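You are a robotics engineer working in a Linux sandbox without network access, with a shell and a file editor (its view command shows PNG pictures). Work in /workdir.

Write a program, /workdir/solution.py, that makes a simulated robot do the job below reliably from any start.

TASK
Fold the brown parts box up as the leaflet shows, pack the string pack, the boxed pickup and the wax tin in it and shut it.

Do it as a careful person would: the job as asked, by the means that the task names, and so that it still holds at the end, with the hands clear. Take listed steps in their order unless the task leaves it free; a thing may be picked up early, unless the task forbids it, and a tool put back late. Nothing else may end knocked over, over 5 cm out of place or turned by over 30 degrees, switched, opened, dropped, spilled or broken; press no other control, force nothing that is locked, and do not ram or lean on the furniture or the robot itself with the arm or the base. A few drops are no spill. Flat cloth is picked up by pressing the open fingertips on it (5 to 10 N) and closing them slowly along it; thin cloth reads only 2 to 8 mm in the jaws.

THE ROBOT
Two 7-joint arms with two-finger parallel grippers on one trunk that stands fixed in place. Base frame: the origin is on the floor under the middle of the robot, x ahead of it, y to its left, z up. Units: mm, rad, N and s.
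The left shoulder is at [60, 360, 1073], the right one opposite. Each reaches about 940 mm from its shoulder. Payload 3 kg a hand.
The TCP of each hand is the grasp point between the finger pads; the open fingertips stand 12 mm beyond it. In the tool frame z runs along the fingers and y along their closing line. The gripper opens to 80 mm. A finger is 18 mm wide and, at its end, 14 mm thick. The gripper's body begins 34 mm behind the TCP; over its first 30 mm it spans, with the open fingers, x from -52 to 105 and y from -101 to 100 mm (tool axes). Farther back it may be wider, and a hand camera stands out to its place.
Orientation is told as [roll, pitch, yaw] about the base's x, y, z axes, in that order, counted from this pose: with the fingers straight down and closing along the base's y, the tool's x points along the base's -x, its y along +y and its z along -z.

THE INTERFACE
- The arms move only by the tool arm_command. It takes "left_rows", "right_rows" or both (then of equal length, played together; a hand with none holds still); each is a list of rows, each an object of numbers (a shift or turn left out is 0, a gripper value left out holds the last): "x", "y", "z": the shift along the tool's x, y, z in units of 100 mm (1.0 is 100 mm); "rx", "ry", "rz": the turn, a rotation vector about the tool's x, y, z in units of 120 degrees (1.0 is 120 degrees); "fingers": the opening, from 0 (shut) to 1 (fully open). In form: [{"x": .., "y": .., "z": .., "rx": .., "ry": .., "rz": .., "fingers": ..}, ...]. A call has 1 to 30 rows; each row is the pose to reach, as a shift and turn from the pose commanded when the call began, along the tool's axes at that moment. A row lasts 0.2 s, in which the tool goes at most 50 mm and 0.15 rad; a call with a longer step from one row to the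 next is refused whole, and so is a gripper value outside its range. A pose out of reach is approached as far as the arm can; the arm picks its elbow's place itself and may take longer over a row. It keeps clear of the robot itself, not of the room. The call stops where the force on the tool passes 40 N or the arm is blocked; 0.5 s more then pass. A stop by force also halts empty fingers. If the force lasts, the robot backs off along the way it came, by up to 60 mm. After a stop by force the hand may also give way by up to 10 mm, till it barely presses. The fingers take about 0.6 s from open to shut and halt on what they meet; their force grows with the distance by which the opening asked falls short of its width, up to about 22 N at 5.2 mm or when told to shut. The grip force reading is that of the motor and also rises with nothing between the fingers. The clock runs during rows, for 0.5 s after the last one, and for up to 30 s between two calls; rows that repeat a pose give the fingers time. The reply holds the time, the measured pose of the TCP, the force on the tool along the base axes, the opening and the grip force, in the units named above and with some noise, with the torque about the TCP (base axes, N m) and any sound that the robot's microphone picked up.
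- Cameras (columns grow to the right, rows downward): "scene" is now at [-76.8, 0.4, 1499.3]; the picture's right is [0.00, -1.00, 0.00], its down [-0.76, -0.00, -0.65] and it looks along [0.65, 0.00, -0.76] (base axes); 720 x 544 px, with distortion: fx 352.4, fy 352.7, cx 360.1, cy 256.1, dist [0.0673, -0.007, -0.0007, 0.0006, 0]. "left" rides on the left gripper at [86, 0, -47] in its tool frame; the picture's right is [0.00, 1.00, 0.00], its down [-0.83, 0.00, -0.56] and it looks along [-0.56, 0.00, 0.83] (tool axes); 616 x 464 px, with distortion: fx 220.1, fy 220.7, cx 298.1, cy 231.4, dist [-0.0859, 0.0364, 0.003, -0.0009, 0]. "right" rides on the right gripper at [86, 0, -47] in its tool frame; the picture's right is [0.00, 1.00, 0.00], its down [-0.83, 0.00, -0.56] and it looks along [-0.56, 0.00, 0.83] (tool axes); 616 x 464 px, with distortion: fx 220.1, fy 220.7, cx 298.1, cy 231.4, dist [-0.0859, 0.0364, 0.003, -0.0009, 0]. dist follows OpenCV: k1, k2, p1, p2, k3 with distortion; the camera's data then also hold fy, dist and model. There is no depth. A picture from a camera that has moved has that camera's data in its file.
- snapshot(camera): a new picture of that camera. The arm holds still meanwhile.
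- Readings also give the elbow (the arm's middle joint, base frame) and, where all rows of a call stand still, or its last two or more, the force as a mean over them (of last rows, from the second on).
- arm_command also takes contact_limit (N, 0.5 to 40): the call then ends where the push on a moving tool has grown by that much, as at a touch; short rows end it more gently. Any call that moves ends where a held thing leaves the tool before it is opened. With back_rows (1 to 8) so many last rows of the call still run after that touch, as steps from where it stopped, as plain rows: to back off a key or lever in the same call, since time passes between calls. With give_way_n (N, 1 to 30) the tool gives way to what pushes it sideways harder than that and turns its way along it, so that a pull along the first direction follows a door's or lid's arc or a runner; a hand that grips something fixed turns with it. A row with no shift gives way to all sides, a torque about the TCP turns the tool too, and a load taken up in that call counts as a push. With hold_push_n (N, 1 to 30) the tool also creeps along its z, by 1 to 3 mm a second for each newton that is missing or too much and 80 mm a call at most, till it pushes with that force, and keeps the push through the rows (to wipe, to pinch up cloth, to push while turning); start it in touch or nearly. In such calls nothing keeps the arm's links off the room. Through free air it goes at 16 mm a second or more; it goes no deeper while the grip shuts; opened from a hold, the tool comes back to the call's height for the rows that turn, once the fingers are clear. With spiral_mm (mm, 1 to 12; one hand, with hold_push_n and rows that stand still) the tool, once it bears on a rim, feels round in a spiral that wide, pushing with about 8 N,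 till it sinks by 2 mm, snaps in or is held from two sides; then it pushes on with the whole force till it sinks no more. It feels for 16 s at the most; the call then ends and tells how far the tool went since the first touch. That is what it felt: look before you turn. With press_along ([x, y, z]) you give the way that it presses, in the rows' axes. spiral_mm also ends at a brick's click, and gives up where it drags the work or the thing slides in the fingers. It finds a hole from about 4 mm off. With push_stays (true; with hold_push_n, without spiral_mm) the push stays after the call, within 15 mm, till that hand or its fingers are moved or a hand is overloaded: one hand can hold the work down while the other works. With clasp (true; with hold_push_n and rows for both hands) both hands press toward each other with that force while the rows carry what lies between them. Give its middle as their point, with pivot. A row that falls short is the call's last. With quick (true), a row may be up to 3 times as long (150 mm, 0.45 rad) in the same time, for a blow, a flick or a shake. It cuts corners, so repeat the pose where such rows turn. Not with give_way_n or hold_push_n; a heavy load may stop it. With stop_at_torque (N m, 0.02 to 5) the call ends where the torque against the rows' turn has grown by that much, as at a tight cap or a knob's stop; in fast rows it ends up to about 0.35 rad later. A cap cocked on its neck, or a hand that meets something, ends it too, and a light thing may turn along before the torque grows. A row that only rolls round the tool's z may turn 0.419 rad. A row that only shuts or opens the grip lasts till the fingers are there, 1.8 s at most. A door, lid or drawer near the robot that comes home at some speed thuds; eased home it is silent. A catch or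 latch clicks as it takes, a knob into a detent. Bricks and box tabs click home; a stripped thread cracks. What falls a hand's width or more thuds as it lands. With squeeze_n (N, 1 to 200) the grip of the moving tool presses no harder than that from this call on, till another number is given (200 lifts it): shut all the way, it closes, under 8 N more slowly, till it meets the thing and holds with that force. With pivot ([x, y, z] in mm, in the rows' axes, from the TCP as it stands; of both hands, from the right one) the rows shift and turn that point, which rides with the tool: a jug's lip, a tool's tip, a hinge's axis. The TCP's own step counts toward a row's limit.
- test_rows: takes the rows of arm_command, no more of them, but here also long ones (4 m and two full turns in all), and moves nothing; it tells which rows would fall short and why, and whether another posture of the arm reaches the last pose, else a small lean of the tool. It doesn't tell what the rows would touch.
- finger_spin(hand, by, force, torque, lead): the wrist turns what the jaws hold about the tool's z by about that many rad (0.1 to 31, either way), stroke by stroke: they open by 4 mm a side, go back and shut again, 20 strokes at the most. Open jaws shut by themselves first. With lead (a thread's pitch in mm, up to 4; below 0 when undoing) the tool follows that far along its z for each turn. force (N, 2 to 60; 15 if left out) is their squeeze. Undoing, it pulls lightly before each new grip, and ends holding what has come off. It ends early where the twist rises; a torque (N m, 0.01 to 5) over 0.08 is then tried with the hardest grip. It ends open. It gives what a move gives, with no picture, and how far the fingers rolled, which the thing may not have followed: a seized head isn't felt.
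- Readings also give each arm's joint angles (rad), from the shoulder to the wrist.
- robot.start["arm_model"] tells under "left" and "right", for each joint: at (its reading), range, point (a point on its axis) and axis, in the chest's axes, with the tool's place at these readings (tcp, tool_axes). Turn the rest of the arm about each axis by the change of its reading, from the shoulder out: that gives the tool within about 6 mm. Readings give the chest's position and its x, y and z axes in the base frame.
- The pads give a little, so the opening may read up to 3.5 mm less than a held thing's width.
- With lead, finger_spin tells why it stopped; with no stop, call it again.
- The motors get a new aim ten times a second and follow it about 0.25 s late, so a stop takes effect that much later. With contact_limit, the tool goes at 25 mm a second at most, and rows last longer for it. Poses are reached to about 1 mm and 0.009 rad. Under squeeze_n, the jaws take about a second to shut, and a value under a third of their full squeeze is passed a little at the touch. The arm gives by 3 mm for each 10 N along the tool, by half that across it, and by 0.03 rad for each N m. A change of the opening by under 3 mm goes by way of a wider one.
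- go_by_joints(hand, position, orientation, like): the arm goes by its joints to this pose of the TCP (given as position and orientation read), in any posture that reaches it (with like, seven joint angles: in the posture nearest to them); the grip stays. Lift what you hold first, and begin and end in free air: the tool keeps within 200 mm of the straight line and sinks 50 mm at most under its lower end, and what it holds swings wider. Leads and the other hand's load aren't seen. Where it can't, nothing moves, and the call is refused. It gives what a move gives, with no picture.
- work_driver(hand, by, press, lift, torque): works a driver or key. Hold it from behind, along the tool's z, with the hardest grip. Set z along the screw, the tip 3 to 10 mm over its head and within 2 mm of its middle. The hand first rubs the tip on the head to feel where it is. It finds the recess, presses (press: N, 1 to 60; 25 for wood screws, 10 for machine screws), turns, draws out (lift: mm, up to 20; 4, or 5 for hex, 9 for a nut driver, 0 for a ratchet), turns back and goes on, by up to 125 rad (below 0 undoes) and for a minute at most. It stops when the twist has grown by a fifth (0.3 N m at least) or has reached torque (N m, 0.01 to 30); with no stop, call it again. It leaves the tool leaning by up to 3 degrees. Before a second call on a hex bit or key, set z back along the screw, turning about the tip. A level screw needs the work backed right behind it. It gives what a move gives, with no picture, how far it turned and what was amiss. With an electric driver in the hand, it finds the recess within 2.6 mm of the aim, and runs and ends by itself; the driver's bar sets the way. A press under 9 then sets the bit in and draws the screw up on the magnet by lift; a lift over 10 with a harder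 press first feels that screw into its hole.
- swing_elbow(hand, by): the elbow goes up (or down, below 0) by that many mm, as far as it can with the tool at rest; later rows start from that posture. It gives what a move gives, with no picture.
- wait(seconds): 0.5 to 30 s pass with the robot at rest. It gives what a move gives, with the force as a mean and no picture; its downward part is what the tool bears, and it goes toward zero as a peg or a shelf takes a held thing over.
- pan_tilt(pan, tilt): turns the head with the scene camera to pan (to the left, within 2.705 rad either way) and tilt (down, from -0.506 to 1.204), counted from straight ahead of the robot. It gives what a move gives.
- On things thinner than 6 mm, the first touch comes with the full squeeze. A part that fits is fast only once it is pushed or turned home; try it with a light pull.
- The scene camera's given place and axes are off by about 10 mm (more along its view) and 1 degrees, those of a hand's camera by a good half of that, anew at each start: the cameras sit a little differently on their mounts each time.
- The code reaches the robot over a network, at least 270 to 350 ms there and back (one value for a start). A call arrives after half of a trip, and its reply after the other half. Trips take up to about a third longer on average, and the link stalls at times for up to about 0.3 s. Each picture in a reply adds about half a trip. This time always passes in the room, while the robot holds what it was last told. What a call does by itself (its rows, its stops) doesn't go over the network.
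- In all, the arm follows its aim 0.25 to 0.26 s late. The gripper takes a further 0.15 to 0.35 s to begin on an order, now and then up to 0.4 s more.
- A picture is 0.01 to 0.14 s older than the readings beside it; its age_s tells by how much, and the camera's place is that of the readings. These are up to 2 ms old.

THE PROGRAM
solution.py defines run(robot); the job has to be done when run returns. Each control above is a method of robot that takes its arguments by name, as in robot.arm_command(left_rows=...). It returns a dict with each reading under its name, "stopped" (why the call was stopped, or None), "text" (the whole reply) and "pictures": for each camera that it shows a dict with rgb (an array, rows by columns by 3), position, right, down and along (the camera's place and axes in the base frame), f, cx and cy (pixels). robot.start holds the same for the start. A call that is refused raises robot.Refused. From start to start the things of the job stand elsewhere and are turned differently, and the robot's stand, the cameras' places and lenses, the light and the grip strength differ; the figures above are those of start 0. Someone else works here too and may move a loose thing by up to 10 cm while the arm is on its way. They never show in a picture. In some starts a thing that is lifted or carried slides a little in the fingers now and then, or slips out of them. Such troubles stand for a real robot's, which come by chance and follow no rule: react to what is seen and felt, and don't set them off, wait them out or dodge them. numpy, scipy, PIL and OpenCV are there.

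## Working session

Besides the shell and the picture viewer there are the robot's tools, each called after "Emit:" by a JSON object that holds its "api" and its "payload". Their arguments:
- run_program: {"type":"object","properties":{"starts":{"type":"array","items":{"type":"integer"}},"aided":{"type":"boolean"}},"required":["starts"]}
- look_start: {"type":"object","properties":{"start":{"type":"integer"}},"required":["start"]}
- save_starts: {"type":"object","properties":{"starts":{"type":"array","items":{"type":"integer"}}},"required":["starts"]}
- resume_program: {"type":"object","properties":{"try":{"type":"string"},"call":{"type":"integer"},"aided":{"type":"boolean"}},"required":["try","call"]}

Start 0 reads:
t: 0.0
left_position: [599.0, 299.5, 1016.7]
left_orientation: [0.0, 0.0, 0.0]
left_contact_force: [0.5, -0.4, 0.4]
left_torque: [0.01, -0.01, -0.01]
left_grip_width: 80.0
left_gripper_force: 0.0
left_joint angles: [0.087, 0.044, 0.026, 2.161, -0.002, 0.935, 0.113]
left_elbow: [156.5, 349.0, 1383.2]
right_position: [536.5, -285.7, 998.0]
right_orientation: [0.0, 0.0, 0.0]
right_contact_force: [-0.1, 0.5, -0.8]
right_torque: [0.01, 0.0, 0.0]
right_grip_width: 80.0
right_gripper_force: 0.0
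right_joint angles: [0.077, -0.099, 0.079, 2.389, 0.01, 0.852, 0.147]
right_elbow: [111.8, -350.8, 1395.9]
chest position: [0.2, -0.0, 1072.9]
chest axes: [[1.0, 0.0004, 0.0], [-0.0004, 1.0, 0.0], [0.0, 0.0, 1.0]]
head pan, tilt: [0.005, 0.864]
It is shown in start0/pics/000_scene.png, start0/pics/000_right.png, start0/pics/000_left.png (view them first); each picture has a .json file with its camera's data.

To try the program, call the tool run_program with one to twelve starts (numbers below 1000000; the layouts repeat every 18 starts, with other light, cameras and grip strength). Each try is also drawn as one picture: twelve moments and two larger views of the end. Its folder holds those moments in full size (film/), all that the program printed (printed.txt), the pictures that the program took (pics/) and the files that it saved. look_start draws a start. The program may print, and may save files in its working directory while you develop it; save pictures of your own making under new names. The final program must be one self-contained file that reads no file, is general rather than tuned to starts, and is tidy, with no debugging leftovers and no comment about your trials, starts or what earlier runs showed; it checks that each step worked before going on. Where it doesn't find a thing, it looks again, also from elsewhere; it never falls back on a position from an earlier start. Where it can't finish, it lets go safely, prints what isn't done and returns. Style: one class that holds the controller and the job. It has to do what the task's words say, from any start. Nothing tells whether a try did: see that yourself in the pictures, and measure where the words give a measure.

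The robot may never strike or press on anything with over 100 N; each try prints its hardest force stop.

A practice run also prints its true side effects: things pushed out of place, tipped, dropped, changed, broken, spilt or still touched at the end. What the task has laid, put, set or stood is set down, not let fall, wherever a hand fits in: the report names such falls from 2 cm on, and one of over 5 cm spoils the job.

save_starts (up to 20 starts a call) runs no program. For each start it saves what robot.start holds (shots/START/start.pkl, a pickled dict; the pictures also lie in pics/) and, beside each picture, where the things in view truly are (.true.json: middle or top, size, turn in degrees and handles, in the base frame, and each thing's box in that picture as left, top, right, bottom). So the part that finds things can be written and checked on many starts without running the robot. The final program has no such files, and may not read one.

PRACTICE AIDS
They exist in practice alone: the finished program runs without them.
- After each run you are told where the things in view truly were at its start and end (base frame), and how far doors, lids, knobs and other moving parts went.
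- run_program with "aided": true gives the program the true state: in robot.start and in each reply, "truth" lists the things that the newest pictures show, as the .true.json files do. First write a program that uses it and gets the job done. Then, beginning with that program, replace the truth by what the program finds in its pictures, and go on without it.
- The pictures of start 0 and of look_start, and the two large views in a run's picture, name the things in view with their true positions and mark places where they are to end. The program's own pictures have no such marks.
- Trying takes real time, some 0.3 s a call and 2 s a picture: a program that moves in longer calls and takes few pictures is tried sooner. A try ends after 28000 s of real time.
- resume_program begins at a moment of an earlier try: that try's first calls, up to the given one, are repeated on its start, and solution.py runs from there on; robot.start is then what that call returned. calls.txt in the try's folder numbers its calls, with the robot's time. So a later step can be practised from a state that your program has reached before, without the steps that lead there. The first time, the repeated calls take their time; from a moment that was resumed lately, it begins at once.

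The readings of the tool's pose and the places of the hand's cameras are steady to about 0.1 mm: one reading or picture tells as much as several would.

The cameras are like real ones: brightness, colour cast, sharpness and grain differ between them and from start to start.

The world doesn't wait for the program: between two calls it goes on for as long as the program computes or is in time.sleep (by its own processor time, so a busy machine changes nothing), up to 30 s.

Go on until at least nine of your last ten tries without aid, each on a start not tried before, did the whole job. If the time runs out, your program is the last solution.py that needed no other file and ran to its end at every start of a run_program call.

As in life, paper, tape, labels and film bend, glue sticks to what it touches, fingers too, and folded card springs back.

```bash
cd /workdir; ls -laR . | head -50; cat start0/pics/*.json; nproc; free -g; python3 -c "import cv2,scipy,numpy;print(cv2.__version__,scipy.__version__,numpy.__version__)"; pip list 2>/dev/null
```

```text
.:
total 16
drwxr-xr-x  4 agent agent 4096 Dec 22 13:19 .
drwxr-xr-x 22 root  root  4096 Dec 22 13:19 ..
drwxr-xr-x  2 agent agent 4096 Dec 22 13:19 pics
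drwxr-xr-x  3 agent agent 4096 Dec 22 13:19 start0

./pics:
total 8
drwxr-xr-x 2 agent agent 4096 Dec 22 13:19 .
drwxr-xr-x 4 agent agent 4096 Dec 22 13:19 ..

./start0:
total 12
drwxr-xr-x 3 agent agent 4096 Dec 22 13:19 .
drwxr-xr-x 4 agent agent 4096 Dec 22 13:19 ..
drwxr-xr-x 2 agent agent 4096 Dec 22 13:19 pics

./start0/pics:
total 1196
drwxr-xr-x 2 agent agent   4096 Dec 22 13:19 .
drwxr-xr-x 3 agent agent   4096 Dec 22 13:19 ..
-rw-r--r-- 1 agent agent    272 Jan  1  1970 000_left.json
-rw-r--r-- 1 agent agent 358293 Jan  1  1970 000_left.png
-rw-r--r-- 1 agent agent    270 Jan  1  1970 000_right.json
-rw-r--r-- 1 agent agent 349270 Jan  1  1970 000_right.png
-rw-r--r-- 1 agent agent    269 Jan  1  1970 000_scene.json
-rw-r--r-- 1 agent agent 488998 Jan  1  1970 000_scene.png
{"position": [513.2, 300.2, 1063.5], "right": [-0.0015, 1.0, -0.0007], "down": [0.8268, 0.0017, 0.5625], "along": [0.5625, 0.0003, -0.8268], "f": 220.1, "cx": 298.1, "cy": 231.4, "fy": 220.7, "dist": [-0.0859, 0.0364, 0.003, -0.0009, 0], "model": "radial", "age_s": 0.039}{"position": [450.6, -285.3, 1045.0], "right": [-0.0012, 1.0, -0.0008], "down": [0.8266, 0.0014, 0.5627], "along": [0.5627, 0.0, -0.8266], "f": 220.1, "cx": 298.1, "cy": 231.4, "fy": 220.7, "dist": [-0.0859, 0.0364, 0.003, -0.0009, 0], "model": "radial", "age_s": 0.052}{"position": [-76.8, 0.4, 1499.3], "right": [0.0048, -1.0, 0.0], "down": [-0.7609, -0.0037, -0.6488], "along": [0.6488, 0.0031, -0.7609], "f": 352.4, "cx": 360.1, "cy": 256.1, "fy": 352.7, "dist": [0.0673, -0.007, -0.0007, 0.0006, 0], "model": "radial", "age_s": 0.052}2
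               total        used        free      shared  buff/cache   available
Mem:               3           0           3           0           0           3
Swap:              0           0           0
4.12.0 1.16.1 2.3.5
```

View /workdir/start0/pics/000_scene.png

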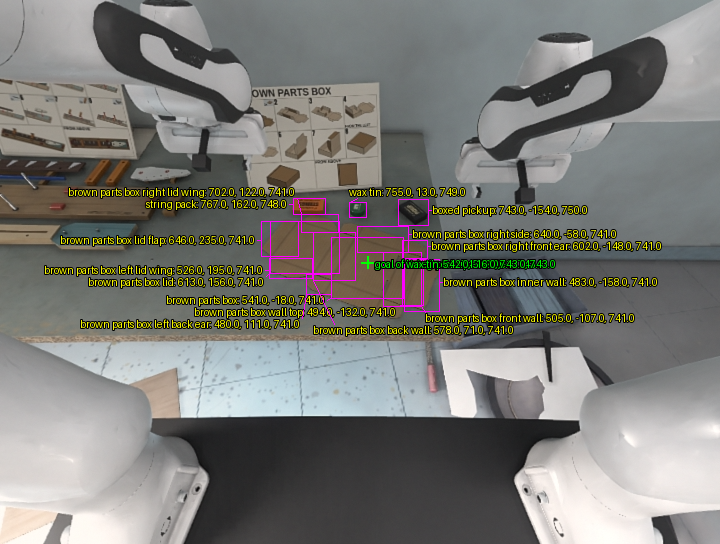

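View /workdir/start0/pics/000_right.png

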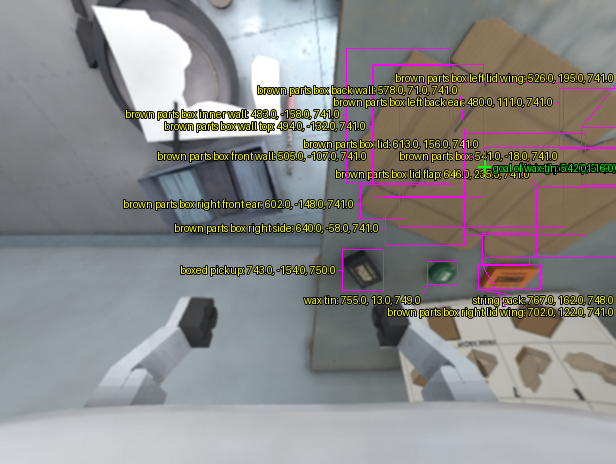

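View /workdir/start0/pics/000_left.png

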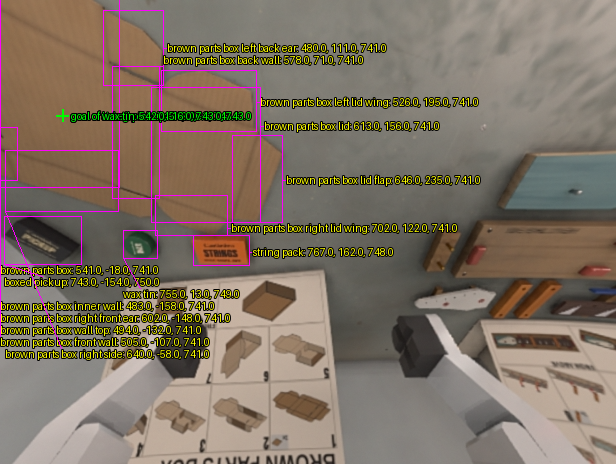

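Emit:
{"api": "save_starts", "payload": {"starts": [0,1,2,3,4,5,6,7,8,9,10,11,12,13,14,15,16,17]}}

```text
shots/0: start.pkl, pics/000_scene.true.json, pics/000_right.true.json, pics/000_left.true.json
shots/1: start.pkl, pics/000_scene.true.json, pics/000_right.true.json, pics/000_left.true.json
shots/2: start.pkl, pics/000_scene.true.json, pics/000_right.true.json, pics/000_left.true.json
shots/3: start.pkl, pics/000_scene.true.json, pics/000_right.true.json, pics/000_left.true.json
shots/4: start.pkl, pics/000_scene.true.json, pics/000_right.true.json, pics/000_left.true.json
shots/5: start.pkl, pics/000_scene.true.json, pics/000_right.true.json, pics/000_left.true.json
shots/6: start.pkl, pics/000_scene.true.json, pics/000_right.true.json, pics/000_left.true.json
shots/7: start.pkl, pics/000_scene.true.json, pics/000_right.true.json, pics/000_left.true.json
shots/8: start.pkl, pics/000_scene.true.json, pics/000_right.true.json, pics/000_left.true.json
shots/9: start.pkl, pics/000_scene.true.json, pics/000_right.true.json, pics/000_left.true.json
shots/10: start.pkl, pics/000_scene.true.json, pics/000_right.true.json, pics/000_left.true.json
shots/11: start.pkl, pics/000_scene.true.json, pics/000_right.true.json, pics/000_left.true.json
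shots/12: start.pkl, pics/000_scene.true.json, pics/000_right.true.json, pics/000_left.true.json
shots/13: start.pkl, pics/000_scene.true.json, pics/000_right.true.json, pics/000_left.true.json
shots/14: start.pkl, pics/000_scene.true.json, pics/000_right.true.json, pics/000_left.true.json
shots/15: start.pkl, pics/000_scene.true.json, pics/000_right.true.json, pics/000_left.true.json
shots/16: start.pkl, pics/000_scene.true.json, pics/000_right.true.json, pics/000_left.true.json
shots/17: start.pkl, pics/000_scene.true.json, pics/000_right.true.json, pics/000_left.true.json
```

```bash
cd /workdir; ls shots/0 shots/0/pics; python3 -c "
import json,pickle
d=json.load(open('shots/0/pics/000_scene.true.json'))
print(type(d))
for x in (d if isinstance(d,list) else d.items()): print(x)
s=pickle.load(open('shots/0/start.pkl','rb'))
for k,v in s.items():
    if k!='pictures': print(k,v)
print({k:(v if k!='rgb' else v.shape) for k,v in s['pictures']['scene'].items()})
"
```

```text
shots/0:
pics
start.pkl

shots/0/pics:
000_left.json
000_left.png
000_left.true.json
000_right.json
000_right.png
000_right.true.json
000_scene.json
000_scene.png
000_scene.true.json
<class 'dict'>
('time_s', 0.0)
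('things', [{'name': 'brown parts box', 'centre': [541.0, -18.0, 741.0], 'size': [163.0, 143.0, 3.0], 'yaw': -22.0, 'tilt': 0, 'foot_top_z': [740.0, 743.0], 'box': [331, 237, 403, 298]}, {'name': 'string pack', 'centre': [767.0, 162.0, 748.0], 'size': [92.0, 54.0, 17.0], 'yaw': 90.0, 'tilt': 0, 'foot_top_z': [740.0, 757.0], 'box': [293, 198, 325, 214]}, {'name': 'brown parts box inside', 'top': [542.0, -16.0, 743.0], 'size': [136.0, 106.0], 'yaw': -22.0}, {'name': 'boxed pickup', 'centre': [743.0, -154.0, 750.0], 'size': [80.0, 46.0, 21.0], 'yaw': 36.0, 'tilt': 0, 'foot_top_z': [740.0, 761.0], 'box': [398, 199, 428, 225]}, {'name': 'wax tin', 'centre': [755.0, 13.0, 749.0], 'size': [50.0, 50.0, 19.0], 'yaw': 170.0, 'tilt': 0, 'foot_top_z': [740.0, 759.0], 'box': [349, 202, 366, 217]}, {'name': 'brown parts box lid flap', 'centre': [646.0, 235.0, 741.0], 'handles': [[651.0, 247.0, 741.0]], 'moves': 'turns', 'axis': [0.92, -0.38, 0.0], 'pivot': [638.0, 217.0, 741.0], 'now': 0.0, 'shut_open': [90.0, 0.0], 'box': [261, 221, 298, 256]}, {'name': 'brown parts box inner wall', 'centre': [483.0, -158.0, 741.0], 'handles': [[477.0, -173.0, 741.0]], 'moves': 'turns', 'axis': [-0.92, 0.38, 0.0], 'pivot': [493.0, -135.0, 741.0], 'now': 0.0, 'shut_open': [90.0, 0.0], 'box': [404, 259, 439, 311]}, {'name': 'brown parts box right front ear', 'centre': [602.0, -148.0, 741.0], 'handles': [[590.0, -168.0, 741.0]], 'moves': 'turns', 'axis': [-0.92, 0.38, 0.0], 'pivot': [614.0, -121.0, 741.0], 'now': -0.0, 'shut_open': [90.0, 0.0], 'box': [402, 240, 427, 258]}, {'name': 'brown parts box wall top', 'centre': [494.0, -132.0, 741.0], 'moves': 'turns', 'axis': [-0.92, 0.38, 0.0], 'pivot': [495.0, -129.0, 741.0], 'now': -0.0, 'shut_open': [90.0, 0.0], 'box': [402, 259, 423, 305]}, {'name': 'brown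 parts box left lid wing', 'centre': [526.0, 195.0, 741.0], 'handles': [[517.0, 211.0, 741.0]], 'moves': 'turns', 'axis': [0.38, 0.92, 0.0], 'pivot': [542.0, 185.0, 741.0], 'now': 0.0, 'shut_open': [90.0, 0.0], 'box': [269, 258, 312, 278]}, {'name': 'brown parts box lid', 'centre': [613.0, 156.0, 741.0], 'moves': 'turns', 'axis': [0.92, -0.38, 0.0], 'pivot': [587.0, 94.0, 741.0], 'now': -0.0, 'shut_open': [90.0, 0.0], 'box': [270, 221, 339, 273]}, {'name': 'brown parts box front wall', 'centre': [505.0, -107.0, 741.0], 'moves': 'turns', 'axis': [-0.92, 0.38, 0.0], 'pivot': [514.0, -84.0, 741.0], 'now': -0.0, 'shut_open': [90.0, 0.0], 'box': [383, 252, 421, 306]}, {'name': 'brown parts box right lid wing', 'centre': [702.0, 122.0, 741.0], 'handles': [[720.0, 127.0, 741.0]], 'moves': 'turns', 'axis': [-0.38, -0.92, 0.0], 'pivot': [684.0, 126.0, 741.0], 'now': 0.0, 'shut_open': [90.0, 0.0], 'box': [301, 214, 338, 232]}, {'name': 'brown parts box left back ear', 'centre': [480.0, 111.0, 741.0], 'handles': [[497.0, 127.0, 741.0]], 'moves': 'turns', 'axis': [0.92, -0.38, 0.0], 'pivot': [469.0, 86.0, 741.0], 'now': 0.0, 'shut_open': [90.0, 0.0], 'box': [306, 274, 331, 294]}, {'name': 'brown parts box right side', 'centre': [640.0, -58.0, 741.0], 'moves': 'turns', 'axis': [-0.38, -0.92, 0.0], 'pivot': [617.0, -49.0, 741.0], 'now': -0.0, 'shut_open': [90.0, 0.0], 'box': [357, 226, 408, 252]}, {'name': 'brown parts box back wall', 'centre': [578.0, 71.0, 741.0], 'moves': 'turns', 'axis': [0.92, -0.38, 0.0], 'pivot': [569.0, 49.0, 741.0], 'now': -0.0, 'shut_open': [90.0, 0.0], 'box': [313, 232, 355, 280]}])
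stopped None
text t: 0.0
left_position: [599.0, 299.5, 1016.7]
left_orientation: [0.0, 0.0, 0.0]
left_contact_force: [0.5, -0.4, 0.4]
left_torque: [0.01, -0.01, -0.01]
left_grip_width: 80.0
left_gripper_force: 0.0
left_joint angles: [0.087, 0.044, 0.026, 2.161, -0.002, 0.935, 0.113]
left_elbow: [156.5, 349.0, 1383.2]
right_position: [536.5, -285.7, 998.0]
right_orientation: [0.0, 0.0, 0.0]
right_contact_force: [-0.1, 0.5, -0.8]
right_torque: [0.01, 0.0, 0.0]
right_grip_width: 80.0
right_gripper_force: 0.0
right_joint angles: [0.077, -0.099, 0.079, 2.389, 0.01, 0.852, 0.147]
right_elbow: [111.8, -350.8, 1395.9]
chest position: [0.2, -0.0, 1072.9]
chest axes: [[1.0, 0.0004, 0.0], [-0.0004, 1.0, 0.0], [0.0, 0.0, 1.0]]
head pan, tilt: [0.005, 0.864]
t 0.0
left_position [599.0, 299.5, 1016.7]
left_orientation [0.0, 0.0, 0.0]
left_contact_force [0.5, -0.4, 0.4]
left_torque [0.01, -0.01, -0.01]
left_grip_width 80.0
left_gripper_force 0.0
left_joint angles [0.087, 0.044, 0.026, 2.161, -0.002, 0.935, 0.113]
left_elbow [156.5, 349.0, 1383.2]
right_position [536.5, -285.7, 998.0]
right_orientation [0.0, 0.0, 0.0]
right_contact_force [-0.1, 0.5, -0.8]
right_torque [0.01, 0.0, 0.0]
right_grip_width 80.0
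right_gripper_force 0.0
right_joint angles [0.077, -0.099, 0.079, 2.389, 0.01, 0.852, 0.147]
right_elbow [111.8, -350.8, 1395.9]
chest position [0.2, -0.0, 1072.9]
chest axes [[1.0, 0.0004, 0.0], [-0.0004, 1.0, 0.0], [0.0, 0.0, 1.0]]
head pan, tilt [0.005, 0.864]
arm_model {'left': {'at': [0.08657, 0.04451, 0.02583, 2.16142, -0.0014, 0.93567, 0.11362], 'range': [[-2.86234, 2.86234], [-1.72788, 1.72788], [-2.86234, 2.86234], [0.10472, 3.03687], [-2.86234, 2.86234], [-0.57596, 3.12414], [-3.64774, 2.07694]], 'point': [[60.0, 360.0, 0.0], [60.0, 360.0, 0.0], [74.0, 358.8, 315.7], [155.9, 349.5, 312.0], [511.7, 309.2, 150.6], [511.7, 309.2, 150.6], [599.1, 299.3, 43.6]], 'axis': [[0.0, 0.0, -1.0], [0.0864, 0.9963, 0.0], [-0.0443, 0.0038, -0.999], [0.112, 0.9937, -0.0011], [-0.7999, 0.0909, 0.5932], [0.1129, 0.9936, 0.0], [0.0, 0.0, 1.0]], 'slides': [False, False, False, False, False, False, False], 'tcp': [599.1, 299.3, -56.4], 'tool_axes': [[-1.0, -0.0004, 0.0], [-0.0004, 1.0, 0.0], [0.0, 0.0, -1.0]]}, 'right': {'at': [0.0761, -0.09983, 0.07802, 2.38901, 0.0103, 0.85224, 0.14643], 'range': [[-2.86234, 2.86234], [-1.72788, 1.72788], [-2.86234, 2.86234], [0.10472, 3.03687], [-2.86234, 2.86234], [-0.57596, 3.12414], [-3.64774, 2.07694]], 'point': [[60.0, -360.0, 0.0], [60.0, -360.0, 0.0], [28.6, -362.4, 314.4], [109.7, -349.8, 322.6], [449.2, -298.7, 131.9], [449.2, -298.7, 131.9], [536.3, -285.8, 24.9]], 'axis': [[0.0, 0.0, 1.0], [-0.0759, 0.9971, 0.0], [-0.0994, -0.0076, 0.995], [-0.153, 0.9882, -0.0078], [0.7446, 0.1101, -0.6583], [-0.1462, 0.9893, 0.0], [0.0, 0.0, -1.0]], 'slides': [False, False, False, False, False, False, False], 'tcp': [536.3, -285.8, -75.1], 'tool_axes': [[-1.0, -0.0004, 0.0], [-0.0004, 1.0, 0.0], [0.0, 0.0, -1.0]]}}
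{'position': array([-7.6800e+01,  4.0000e-01,  1.4993e+03]), 'right': array([ 0.0048, -1.    ,  0.    ]), 'down': array([-0.7609, -0.0037, -0.6488]), 'along': array([ 0.6488,  0.0031, -0.7609]), 'f': 352.4, 'cx': 360.1, 'cy': 256.1, 'fy': 352.7, 'dist': array([ 0.0673, -0.007 , -0.0007,  0.0006,  0.    ]), 'model': 'radial', 'age_s': 0.052, 'rgb': (544, 720, 3)}
```

```bash
cd /workdir; cat > /tmp/a.py <<'E'
import json,pickle,numpy as np
from PIL import Image
for i in range(18):
    T={}
    for c in ['scene','left','right']:
        for t in json.load(open(f'shots/{i}/pics/000_{c}.true.json'))['things']: T[t['name']]=t
    s=pickle.load(open(f'shots/{i}/start.pkl','rb'))
    print(i, s['chest position'], s['left_position'], s['right_position'], s['head pan, tilt'])
    for n in ['brown parts box','string pack','boxed pickup','wax tin']:
        if n in T: print('   ',n,T[n]['centre'],T[n]['size'],T[n]['yaw'])
    print('   ',T['brown parts box lid']['centre'], T.get('brown parts box inside'))
    print('    ',[n.replace('brown parts box ','') for n in T if n not in ['brown parts box','string pack','boxed pickup','wax tin']])
ims=[Image.open(f'shots/{i}/pics/000_scene.png').crop((150,50,570,370)) for i in range(18)]
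W=Image.new('RGB',(420*4,320*5))
for i,m in enumerate(ims): W.paste(m,(420*(i%4),320*(i//4)))
W.save('/tmp/all.png')
E
python3 /tmp/a.py
```

```text
0 [0.2, -0.0, 1072.9] [599.0, 299.5, 1016.7] [536.5, -285.7, 998.0] [0.005, 0.864]
    brown parts box [541.0, -18.0, 741.0] [163.0, 143.0, 3.0] -22.0
    string pack [767.0, 162.0, 748.0] [92.0, 54.0, 17.0] 90.0
    boxed pickup [743.0, -154.0, 750.0] [80.0, 46.0, 21.0] 36.0
    wax tin [755.0, 13.0, 749.0] [50.0, 50.0, 19.0] 170.0
    [613.0, 156.0, 741.0] {'name': 'brown parts box inside', 'top': [542.0, -16.0, 743.0], 'size': [136.0, 106.0], 'yaw': -22.0}
     ['inside', 'lid flap', 'inner wall', 'right front ear', 'wall top', 'left lid wing', 'lid', 'front wall', 'right lid wing', 'left back ear', 'right side', 'back wall']
1 [-0.1, 0.1, 1073.1] [514.6, 263.6, 1004.9] [603.0, -259.6, 997.3] [-0.024, 0.784]
    brown parts box [636.0, 81.0, 741.0] [163.0, 143.0, 3.0] 18.0
    string pack [791.0, 226.0, 748.0] [92.0, 54.0, 17.0] 87.0
    boxed pickup [859.0, 36.0, 750.0] [80.0, 46.0, 21.0] 156.0
    wax tin [734.0, -168.0, 749.0] [50.0, 50.0, 19.0] -171.0
    [579.0, 260.0, 741.0] {'name': 'brown parts box inside', 'top': [635.0, 83.0, 743.0], 'size': [136.0, 106.0], 'yaw': 18.0}
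     ['inside', 'left lid wing', 'lid', 'lid flap', 'left back ear', 'back wall', 'right lid wing', 'inner wall', 'right back ear', 'left front ear', 'left side', 'wall top']
2 [-0.2, -0.0, 1072.9] [455.1, 283.7, 994.2] [648.1, -224.8, 1060.6] [0.089, 0.862]
    brown parts box [503.0, -6.0, 741.0] [163.0, 143.0, 3.0] 36.0
    string pack [687.0, 217.0, 748.0] [92.0, 54.0, 17.0] 100.0
    boxed pickup [724.0, 99.0, 750.0] [80.0, 46.0, 21.0] -169.0
    wax tin [724.0, -10.0, 749.0] [50.0, 50.0, 19.0] 163.0
    [394.0, 146.0, 741.0] {'name': 'brown parts box inside', 'top': [502.0, -4.0, 743.0], 'size': [136.0, 106.0], 'yaw': 36.0}
     ['inside', 'right lid wing', 'lid flap', 'lid', 'right back ear', 'back wall', 'inner wall', 'left lid wing', 'wall top', 'front wall', 'right side', 'left front ear']
3 [0.0, 0.1, 1072.9] [631.7, 249.6, 1023.8] [511.4, -244.4, 1062.0] [0.093, 0.873]
    brown parts box [488.0, -1.0, 741.0] [163.0, 143.0, 3.0] -3.0
    string pack [741.0, 136.0, 748.0] [92.0, 54.0, 17.0] 98.0
    boxed pickup [748.0, 3.0, 750.0] [80.0, 46.0, 21.0] 65.0
    wax tin [707.0, -123.0, 749.0] [50.0, 50.0, 19.0] -172.0
    [496.0, 186.0, 741.0] {'name': 'brown parts box inside', 'top': [488.0, 1.0, 743.0], 'size': [136.0, 106.0], 'yaw': -3.0}
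     ['inside', 'right lid wing', 'lid flap', 'lid', 'right back ear', 'inner wall', 'wall top', 'back wall', 'front wall', 'right front ear', 'left lid wing', 'pin block']
4 [-0.1, 0.0, 1072.9] [642.7, 273.8, 1067.3] [515.5, -318.5, 999.6] [-0.112, 0.89]
    brown parts box [473.0, -51.0, 741.0] [163.0, 143.0, 3.0] -14.0
    string pack [712.0, 135.0, 748.0] [92.0, 54.0, 17.0] 108.0
    boxed pickup [727.0, -18.0, 750.0] [80.0, 46.0, 21.0] -118.0
    wax tin [648.0, -260.0, 749.0] [50.0, 50.0, 19.0] -150.0
    [518.0, 130.0, 741.0] {'name': 'brown parts box inside', 'top': [473.0, -50.0, 743.0], 'size': [136.0, 106.0], 'yaw': -14.0}
     ['inside', 'inner wall', 'right front ear', 'wall top', 'front wall', 'lid flap', 'right side', 'right lid wing', 'left front ear', 'locating pin', 'lid']
5 [-0.1, -0.1, 1073.1] [470.7, 228.0, 1046.4] [636.0, -158.1, 1050.9] [0.038, 0.869]
    brown parts box [510.0, 81.0, 741.0] [163.0, 143.0, 3.0] 21.0
    string pack [689.0, 238.0, 748.0] [92.0, 54.0, 17.0] 123.0
    boxed pickup [717.0, 80.0, 750.0] [80.0, 46.0, 21.0] -74.0
    wax tin [605.0, -153.0, 749.0] [50.0, 50.0, 19.0] -4.0
    [444.0, 256.0, 741.0] {'name': 'brown parts box inside', 'top': [509.0, 82.0, 743.0], 'size': [136.0, 106.0], 'yaw': 21.0}
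     ['inside', 'lid', 'back wall', 'right lid wing', 'right back ear', 'left lid wing', 'lid flap', 'inner wall', 'left back ear', 'wall top', 'right side', 'front wall']
6 [-0.0, -0.0, 1072.9] [478.7, 77.7, 997.7] [471.6, -342.9, 1006.0] [-0.173, 0.848]
    brown parts box [476.0, -234.0, 741.0] [163.0, 143.0, 3.0] 1.0
    string pack [661.0, 96.0, 748.0] [92.0, 54.0, 17.0] -91.0
    boxed pickup [728.0, -88.0, 750.0] [80.0, 46.0, 21.0] -92.0
    wax tin [722.0, -277.0, 749.0] [50.0, 50.0, 19.0] 73.0
    [473.0, -46.0, 741.0] {'name': 'brown parts box inside', 'top': [476.0, -232.0, 743.0], 'size': [136.0, 106.0], 'yaw': 1.0}
     ['inside', 'lid flap', 'front wall', 'wall top', 'inner wall', 'left front ear', 'lid', 'right front ear', 'right lid wing', 'left lid wing', 'left side', 'right side']
7 [0.1, -0.1, 1073.1] [551.1, 370.4, 982.8] [605.2, -191.3, 993.8] [-0.023, 0.96]
    brown parts box [432.0, 134.0, 741.0] [163.0, 143.0, 3.0] 16.0
    string pack [568.0, -157.0, 748.0] [92.0, 54.0, 17.0] -14.0
    boxed pickup [619.0, 281.0, 750.0] [80.0, 46.0, 21.0] 109.0
    wax tin [601.0, -40.0, 749.0] [50.0, 50.0, 19.0] -105.0
    [381.0, 314.0, 741.0] {'name': 'brown parts box inside', 'top': [432.0, 136.0, 743.0], 'size': [136.0, 106.0], 'yaw': 16.0}
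     ['inside', 'right lid wing', 'right back ear', 'lid', 'lid flap', 'back wall', 'right side', 'inner wall', 'pin block', 'locating pin', 'wall top', 'right front ear']
8 [-0.1, 0.2, 1072.9] [556.3, 350.7, 1067.7] [658.8, -143.8, 1003.8] [0.148, 0.817]
    brown parts box [594.0, -37.0, 741.0] [163.0, 143.0, 3.0] 31.0
    string pack [744.0, 372.0, 748.0] [92.0, 54.0, 17.0] -164.0
    boxed pickup [761.0, 181.0, 750.0] [80.0, 46.0, 21.0] -155.0
    wax tin [788.0, 8.0, 749.0] [50.0, 50.0, 19.0] 168.0Traceback (most recent call last):
  File "/tmp/a.py", line 11, in <module>
    print('   ',T['brown parts box lid']['centre'], T.get('brown parts box inside'))
                ~^^^^^^^^^^^^^^^^^^^^^^^
KeyError: 'brown parts box lid'
```

View /tmp/all.png

```text
The path /tmp/all.png does not exist. Please provide a valid path.
```

```bash
cd /workdir; cat > /tmp/a.py <<'E'
import json,pickle,numpy as np
from PIL import Image
from collections import defaultdict
G=defaultdict(list)
for i in range(18):
    T={}
    for c in ['scene','left','right']:
        for t in json.load(open(f'shots/{i}/pics/000_{c}.true.json'))['things']: T[t['name']]=t
    s=pickle.load(open(f'shots/{i}/start.pkl','rb'))
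    print(i, [(T[n]['centre'],T[n]['yaw']) for n in ['brown parts box','string pack','boxed pickup','wax tin'] if n in T],[T[n]['size'] for n in ['brown parts box','string pack','boxed pickup','wax tin'] if n in T] if i>8 else '')
    b=T['brown parts box']; a=np.radians(b['yaw']); R=np.array([[np.cos(a),-np.sin(a),0],[np.sin(a),np.cos(a),0],[0,0,1]])
    for n,t in T.items():
        if 'pivot' in t:
            G[n].append(np.concatenate([R.T@(np.array(t[k] if k!='handles' else t.get(k,[t['centre']])[0])-b['centre']) for k in ['centre','pivot','handles']]+[R.T@t['axis'],t['shut_open']]))
        elif n not in ['brown parts box','string pack','boxed pickup','wax tin','brown parts box inside'] : print('      ',t)
np.set_printoptions(precision=1,suppress=True,linewidth=200)
for n in sorted(G): print(n,len(G[n]),np.mean(G[n],0),np.std(G[n],0).max().round(1))
ims=[Image.open(f'shots/{i}/pics/000_scene.png').crop((150,50,570,370)) for i in range(18)]
W=Image.new('RGB',(420*4,320*5))
for i,m in enumerate(ims): W.paste(m,(420*(i%4),320*(i//4)))
W.save('/tmp/all.png')
E
python3 /tmp/a.py
```

```text
0 [([541.0, -18.0, 741.0], -22.0), ([767.0, 162.0, 748.0], 90.0), ([743.0, -154.0, 750.0], 36.0), ([755.0, 13.0, 749.0], 170.0)] 
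1 [([636.0, 81.0, 741.0], 18.0), ([791.0, 226.0, 748.0], 87.0), ([859.0, 36.0, 750.0], 156.0), ([734.0, -168.0, 749.0], -171.0)] 
2 [([503.0, -6.0, 741.0], 36.0), ([687.0, 217.0, 748.0], 100.0), ([724.0, 99.0, 750.0], -169.0), ([724.0, -10.0, 749.0], 163.0)] 
3 [([488.0, -1.0, 741.0], -3.0), ([741.0, 136.0, 748.0], 98.0), ([748.0, 3.0, 750.0], 65.0), ([707.0, -123.0, 749.0], -172.0)] 
       {'name': 'pin block', 'centre': [768.0, 465.0, 749.0], 'size': [32.0, 90.0, 18.0], 'yaw': -90.0, 'tilt': 0, 'foot_top_z': [740.0, 758.0], 'box': [577, 250, 649, 287]}
4 [([473.0, -51.0, 741.0], -14.0), ([712.0, 135.0, 748.0], 108.0), ([727.0, -18.0, 750.0], -118.0), ([648.0, -260.0, 749.0], -150.0)] 
       {'name': 'locating pin', 'centre': [790.0, 465.0, 762.0], 'size': [6.0, 6.0, 26.0], 'yaw': 90.0, 'tilt': 0, 'foot_top_z': [749.0, 775.0], 'box': [699, 299, 731, 312]}
5 [([510.0, 81.0, 741.0], 21.0), ([689.0, 238.0, 748.0], 123.0), ([717.0, 80.0, 750.0], -74.0), ([605.0, -153.0, 749.0], -4.0)] 
6 [([476.0, -234.0, 741.0], 1.0), ([661.0, 96.0, 748.0], -91.0), ([728.0, -88.0, 750.0], -92.0), ([722.0, -277.0, 749.0], 73.0)] 
7 [([432.0, 134.0, 741.0], 16.0), ([568.0, -157.0, 748.0], -14.0), ([619.0, 281.0, 750.0], 109.0), ([601.0, -40.0, 749.0], -105.0)] 
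       {'name': 'pin block', 'centre': [718.0, 565.0, 749.0], 'size': [32.0, 90.0, 18.0], 'yaw': -90.0, 'tilt': 0, 'foot_top_z': [740.0, 758.0], 'box': [776, 207, 951, 274]}
       {'name': 'locating pin', 'centre': [740.0, 565.0, 762.0], 'size': [6.0, 6.0, 26.0], 'yaw': 90.0, 'tilt': 0, 'foot_top_z': [749.0, 775.0], 'box': [882, 255, 951, 270]}
8 [([594.0, -37.0, 741.0], 31.0), ([744.0, 372.0, 748.0], -164.0), ([761.0, 181.0, 750.0], -155.0), ([788.0, 8.0, 749.0], 168.0)] 
9 [([648.0, -5.0, 741.0], -6.0), ([860.0, 61.0, 748.0], -9.0), ([864.0, -65.0, 750.0], -66.0), ([746.0, -253.0, 749.0], -30.0)] [[163.0, 143.0, 3.0], [92.0, 54.0, 17.0], [80.0, 46.0, 21.0], [50.0, 50.0, 19.0]]
10 [([611.0, -101.0, 741.0], -13.0), ([829.0, 139.0, 748.0], 106.0), ([834.0, 6.0, 750.0], 26.0), ([800.0, -181.0, 749.0], 155.0)] [[163.0, 143.0, 3.0], [92.0, 54.0, 17.0], [80.0, 46.0, 21.0], [50.0, 50.0, 19.0]]
11 [([457.0, -107.0, 741.0], -11.0), ([637.0, 174.0, 748.0], 104.0), ([709.0, -37.0, 750.0], 154.0), ([678.0, -210.0, 749.0], -90.0)] [[163.0, 143.0, 3.0], [92.0, 54.0, 17.0], [80.0, 46.0, 21.0], [50.0, 50.0, 19.0]]
12 [([538.0, 61.0, 741.0], 18.0), ([739.0, 272.0, 748.0], -172.0), ([784.0, 135.0, 750.0], -157.0), ([765.0, -78.0, 749.0], -171.0)] [[163.0, 143.0, 3.0], [92.0, 54.0, 17.0], [80.0, 46.0, 21.0], [50.0, 50.0, 19.0]]
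13 [([543.0, 172.0, 741.0], 26.0), ([714.0, 337.0, 748.0], -127.0), ([763.0, 147.0, 750.0], 163.0), ([766.0, -9.0, 749.0], 51.0)] [[163.0, 143.0, 3.0], [92.0, 54.0, 17.0], [80.0, 46.0, 21.0], [50.0, 50.0, 19.0]]
14 [([563.0, -55.0, 741.0], 21.0), ([769.0, 192.0, 748.0], -88.0), ([716.0, 343.0, 750.0], 22.0), ([756.0, 33.0, 749.0], 110.0)] [[163.0, 143.0, 3.0], [92.0, 54.0, 17.0], [80.0, 46.0, 21.0], [50.0, 50.0, 19.0]]
15 [([607.0, 101.0, 741.0], 3.0), ([823.0, 221.0, 748.0], 82.0), ([820.0, 54.0, 750.0], 53.0), ([784.0, -44.0, 749.0], -38.0)] [[163.0, 143.0, 3.0], [92.0, 54.0, 17.0], [80.0, 46.0, 21.0], [50.0, 50.0, 19.0]]
16 [([569.0, 88.0, 741.0], 12.0), ([779.0, 165.0, 748.0], 140.0), ([754.0, -140.0, 750.0], -78.0), ([842.0, -53.0, 749.0], 150.0)] [[163.0, 143.0, 3.0], [92.0, 54.0, 17.0], [80.0, 46.0, 21.0], [50.0, 50.0, 19.0]]
17 [([482.0, 0.0, 741.0], 13.0), ([689.0, 166.0, 748.0], -60.0), ([734.0, 19.0, 750.0], -88.0), ([728.0, -135.0, 749.0], -3.0)] [[163.0, 143.0, 3.0], [92.0, 54.0, 17.0], [80.0, 46.0, 21.0], [50.0, 50.0, 19.0]]
       {'name': 'pin block', 'centre': [768.0, 465.0, 749.0], 'size': [32.0, 90.0, 18.0], 'yaw': -90.0, 'tilt': 0, 'foot_top_z': [740.0, 758.0], 'box': [561, 269, 626, 304]}
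brown parts box back wall 15 [ 0.2 96.3  0.   0.  71.8  0.   0.2 96.3  0.   1.  -0.   0.  90.   0. ] 0.8
brown parts box front wall 13 [ -0.3 -96.3   0.   -0.2 -71.7   0.   -0.3 -96.3   0.   -1.    0.    0.   90.    0. ] 0.6
brown parts box inner wall 17 [  -0.4 -151.5    0.    -0.2 -127.3    0.    -0.5 -167.6    0.    -1.     0.     0.    90.     0. ] 1.0
brown parts box left back ear 10 [-105.7   96.1    0.  -106.4   68.7    0.   -95.5  117.1    0.     1.    -0.     0.    90.     0. ] 0.6
brown parts box left front ear 13 [-106.3  -97.3    0.  -107.1  -67.9    0.   -96.6 -119.8    0.    -1.     0.     0.    90.     0. ] 0.8
brown parts box left lid wing 13 [ -94.9  190.8    0.   -76.3  187.8    0.  -109.4  202.2    0.     0.     1.     0.    90.     0. ] 1.0
brown parts box left side 8 [-106.2    0.4    0.   -81.5    0.4    0.  -106.2    0.4    0.     0.     1.     0.    90.     0. ] 0.7
brown parts box lid 16 [  0.5 187.3   0.    0.2 120.7   0.    0.5 187.3   0.    1.   -0.    0.   90.    0. ] 1.0
brown parts box lid flap 17 [  0.4 273.7   0.    0.4 253.5   0.    0.5 286.6   0.    1.   -0.    0.   90.    0. ] 1.7
brown parts box right back ear 14 [106.1  95.5   0.  106.8  68.    0.  102.  116.6   0.    1.   -0.    0.   90.    0. ] 0.8
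brown parts box right front ear 11 [ 105.9  -97.4    0.   106.8  -68.2    0.   101.6 -120.3    0.    -1.     0.     0.    90.     0. ] 0.8
brown parts box right lid wing 17 [ 95.9 190.1   0.   77.4 187.2   0.  110.4 201.4   0.   -0.   -1.    0.   90.    0. ] 1.1
brown parts box right side 10 [106.1   0.    0.   81.5   0.    0.  106.1   0.    0.   -0.   -1.    0.   90.    0. ] 0.7
brown parts box wall top 18 [  -0.4 -124.1    0.    -0.4 -120.5    0.    -0.4 -124.1    0.    -1.     0.     0.    90.     0. ] 0.7
```

View /tmp/all.png

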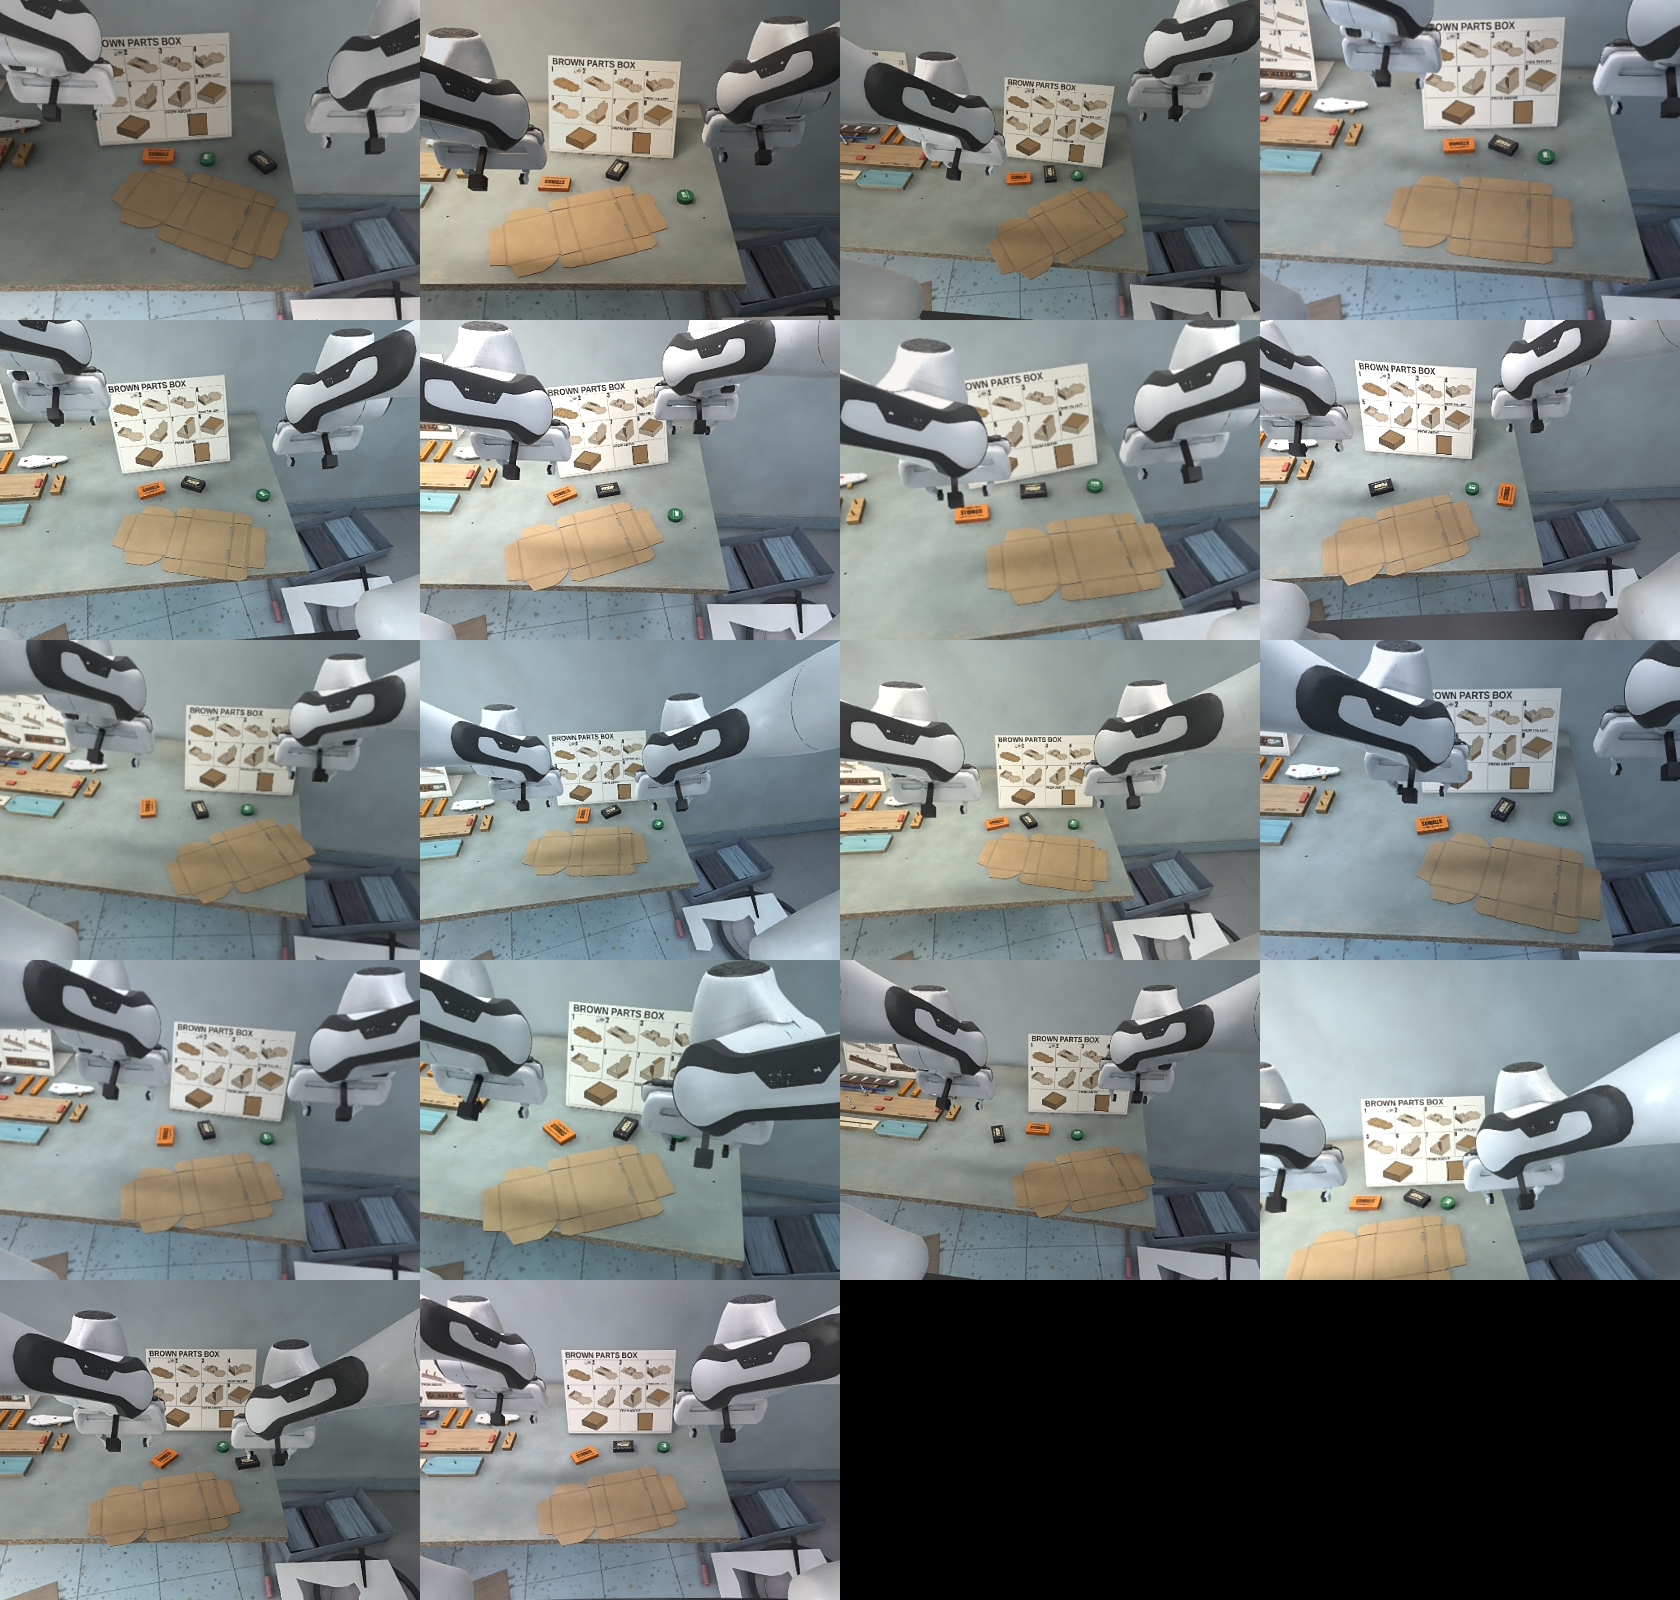

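```bash
mkdir -p /workdir/dev; cd /workdir; cat > dev/base0.py <<'E'
import numpy as np, time, pickle
from scipy.spatial.transform import Rotation as Rot
R0=np.diag([-1.,1,-1])
def rpy(r,p,y): return Rot.from_euler('xyz',[r,p,y]).as_matrix()@R0
class C:
    def __init__(s,robot):
        s.r=robot; s.last=robot.start
        s.cmd={h:s.meas(h) for h in ('left','right')}
    def meas(s,h): return np.array(s.last[h+'_position'],float), rpy(*s.last[h+'_orientation'])
    def move(s,h,p,R=None,g=None,step=45,**k):
        p0,Ra=s.cmd[h]; R=Ra if R is None else R; p=np.array(p,float)
        rv=Rot.from_matrix(Ra.T@R).as_rotvec(); d=Ra.T@(p-p0)
        n=int(max(1,np.ceil(np.linalg.norm(d)/step),np.ceil(np.linalg.norm(rv)/.14)))
        rows=[]
        for i in range(1,n+1):
            a=d*i/n/100; b=rv*i/n/np.radians(120)
            row=dict(zip(['x','y','z','rx','ry','rz'],map(float,[*a,*b])))
            if g is not None: row['fingers']=g/80
            rows.append(row)
        s.last=s.r.arm_command(**{h+'_rows':rows},**k)
        s.cmd[h]=(p,R) if not s.last['stopped'] else s.meas(h)
        return s.last
E
cat dev/base0.py > solution.py; cat >> solution.py <<'E'
def run(robot):
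    c=C(robot)
    print([m for m in dir(robot) if not m.startswith('_')])
    r=c.move('left',[560,380,1050]); print(r['text']); print(r.keys(), r['pictures'].keys() if r.get('pictures') else None)
    for y in (90,-30,-130):
      for z in (960,880):
        r=c.move('right',[790,y,z],rpy(0,-0.5,0)); print(r['text'])
        r=robot.snapshot(camera='right')
    print(r['text'],r.keys())
    c.move('right',[600,-100,950],rpy(0,0.0,0))
    for y in (-100,30,190):
        c.move('right',[520,y,830],rpy(0,0.55,0))
        r=robot.snapshot(camera='right')
    c.move('right',[520,50,950],rpy(0,0.55,0))
    r=robot.snapshot(camera='right')
E
```

```text
(no output)
```

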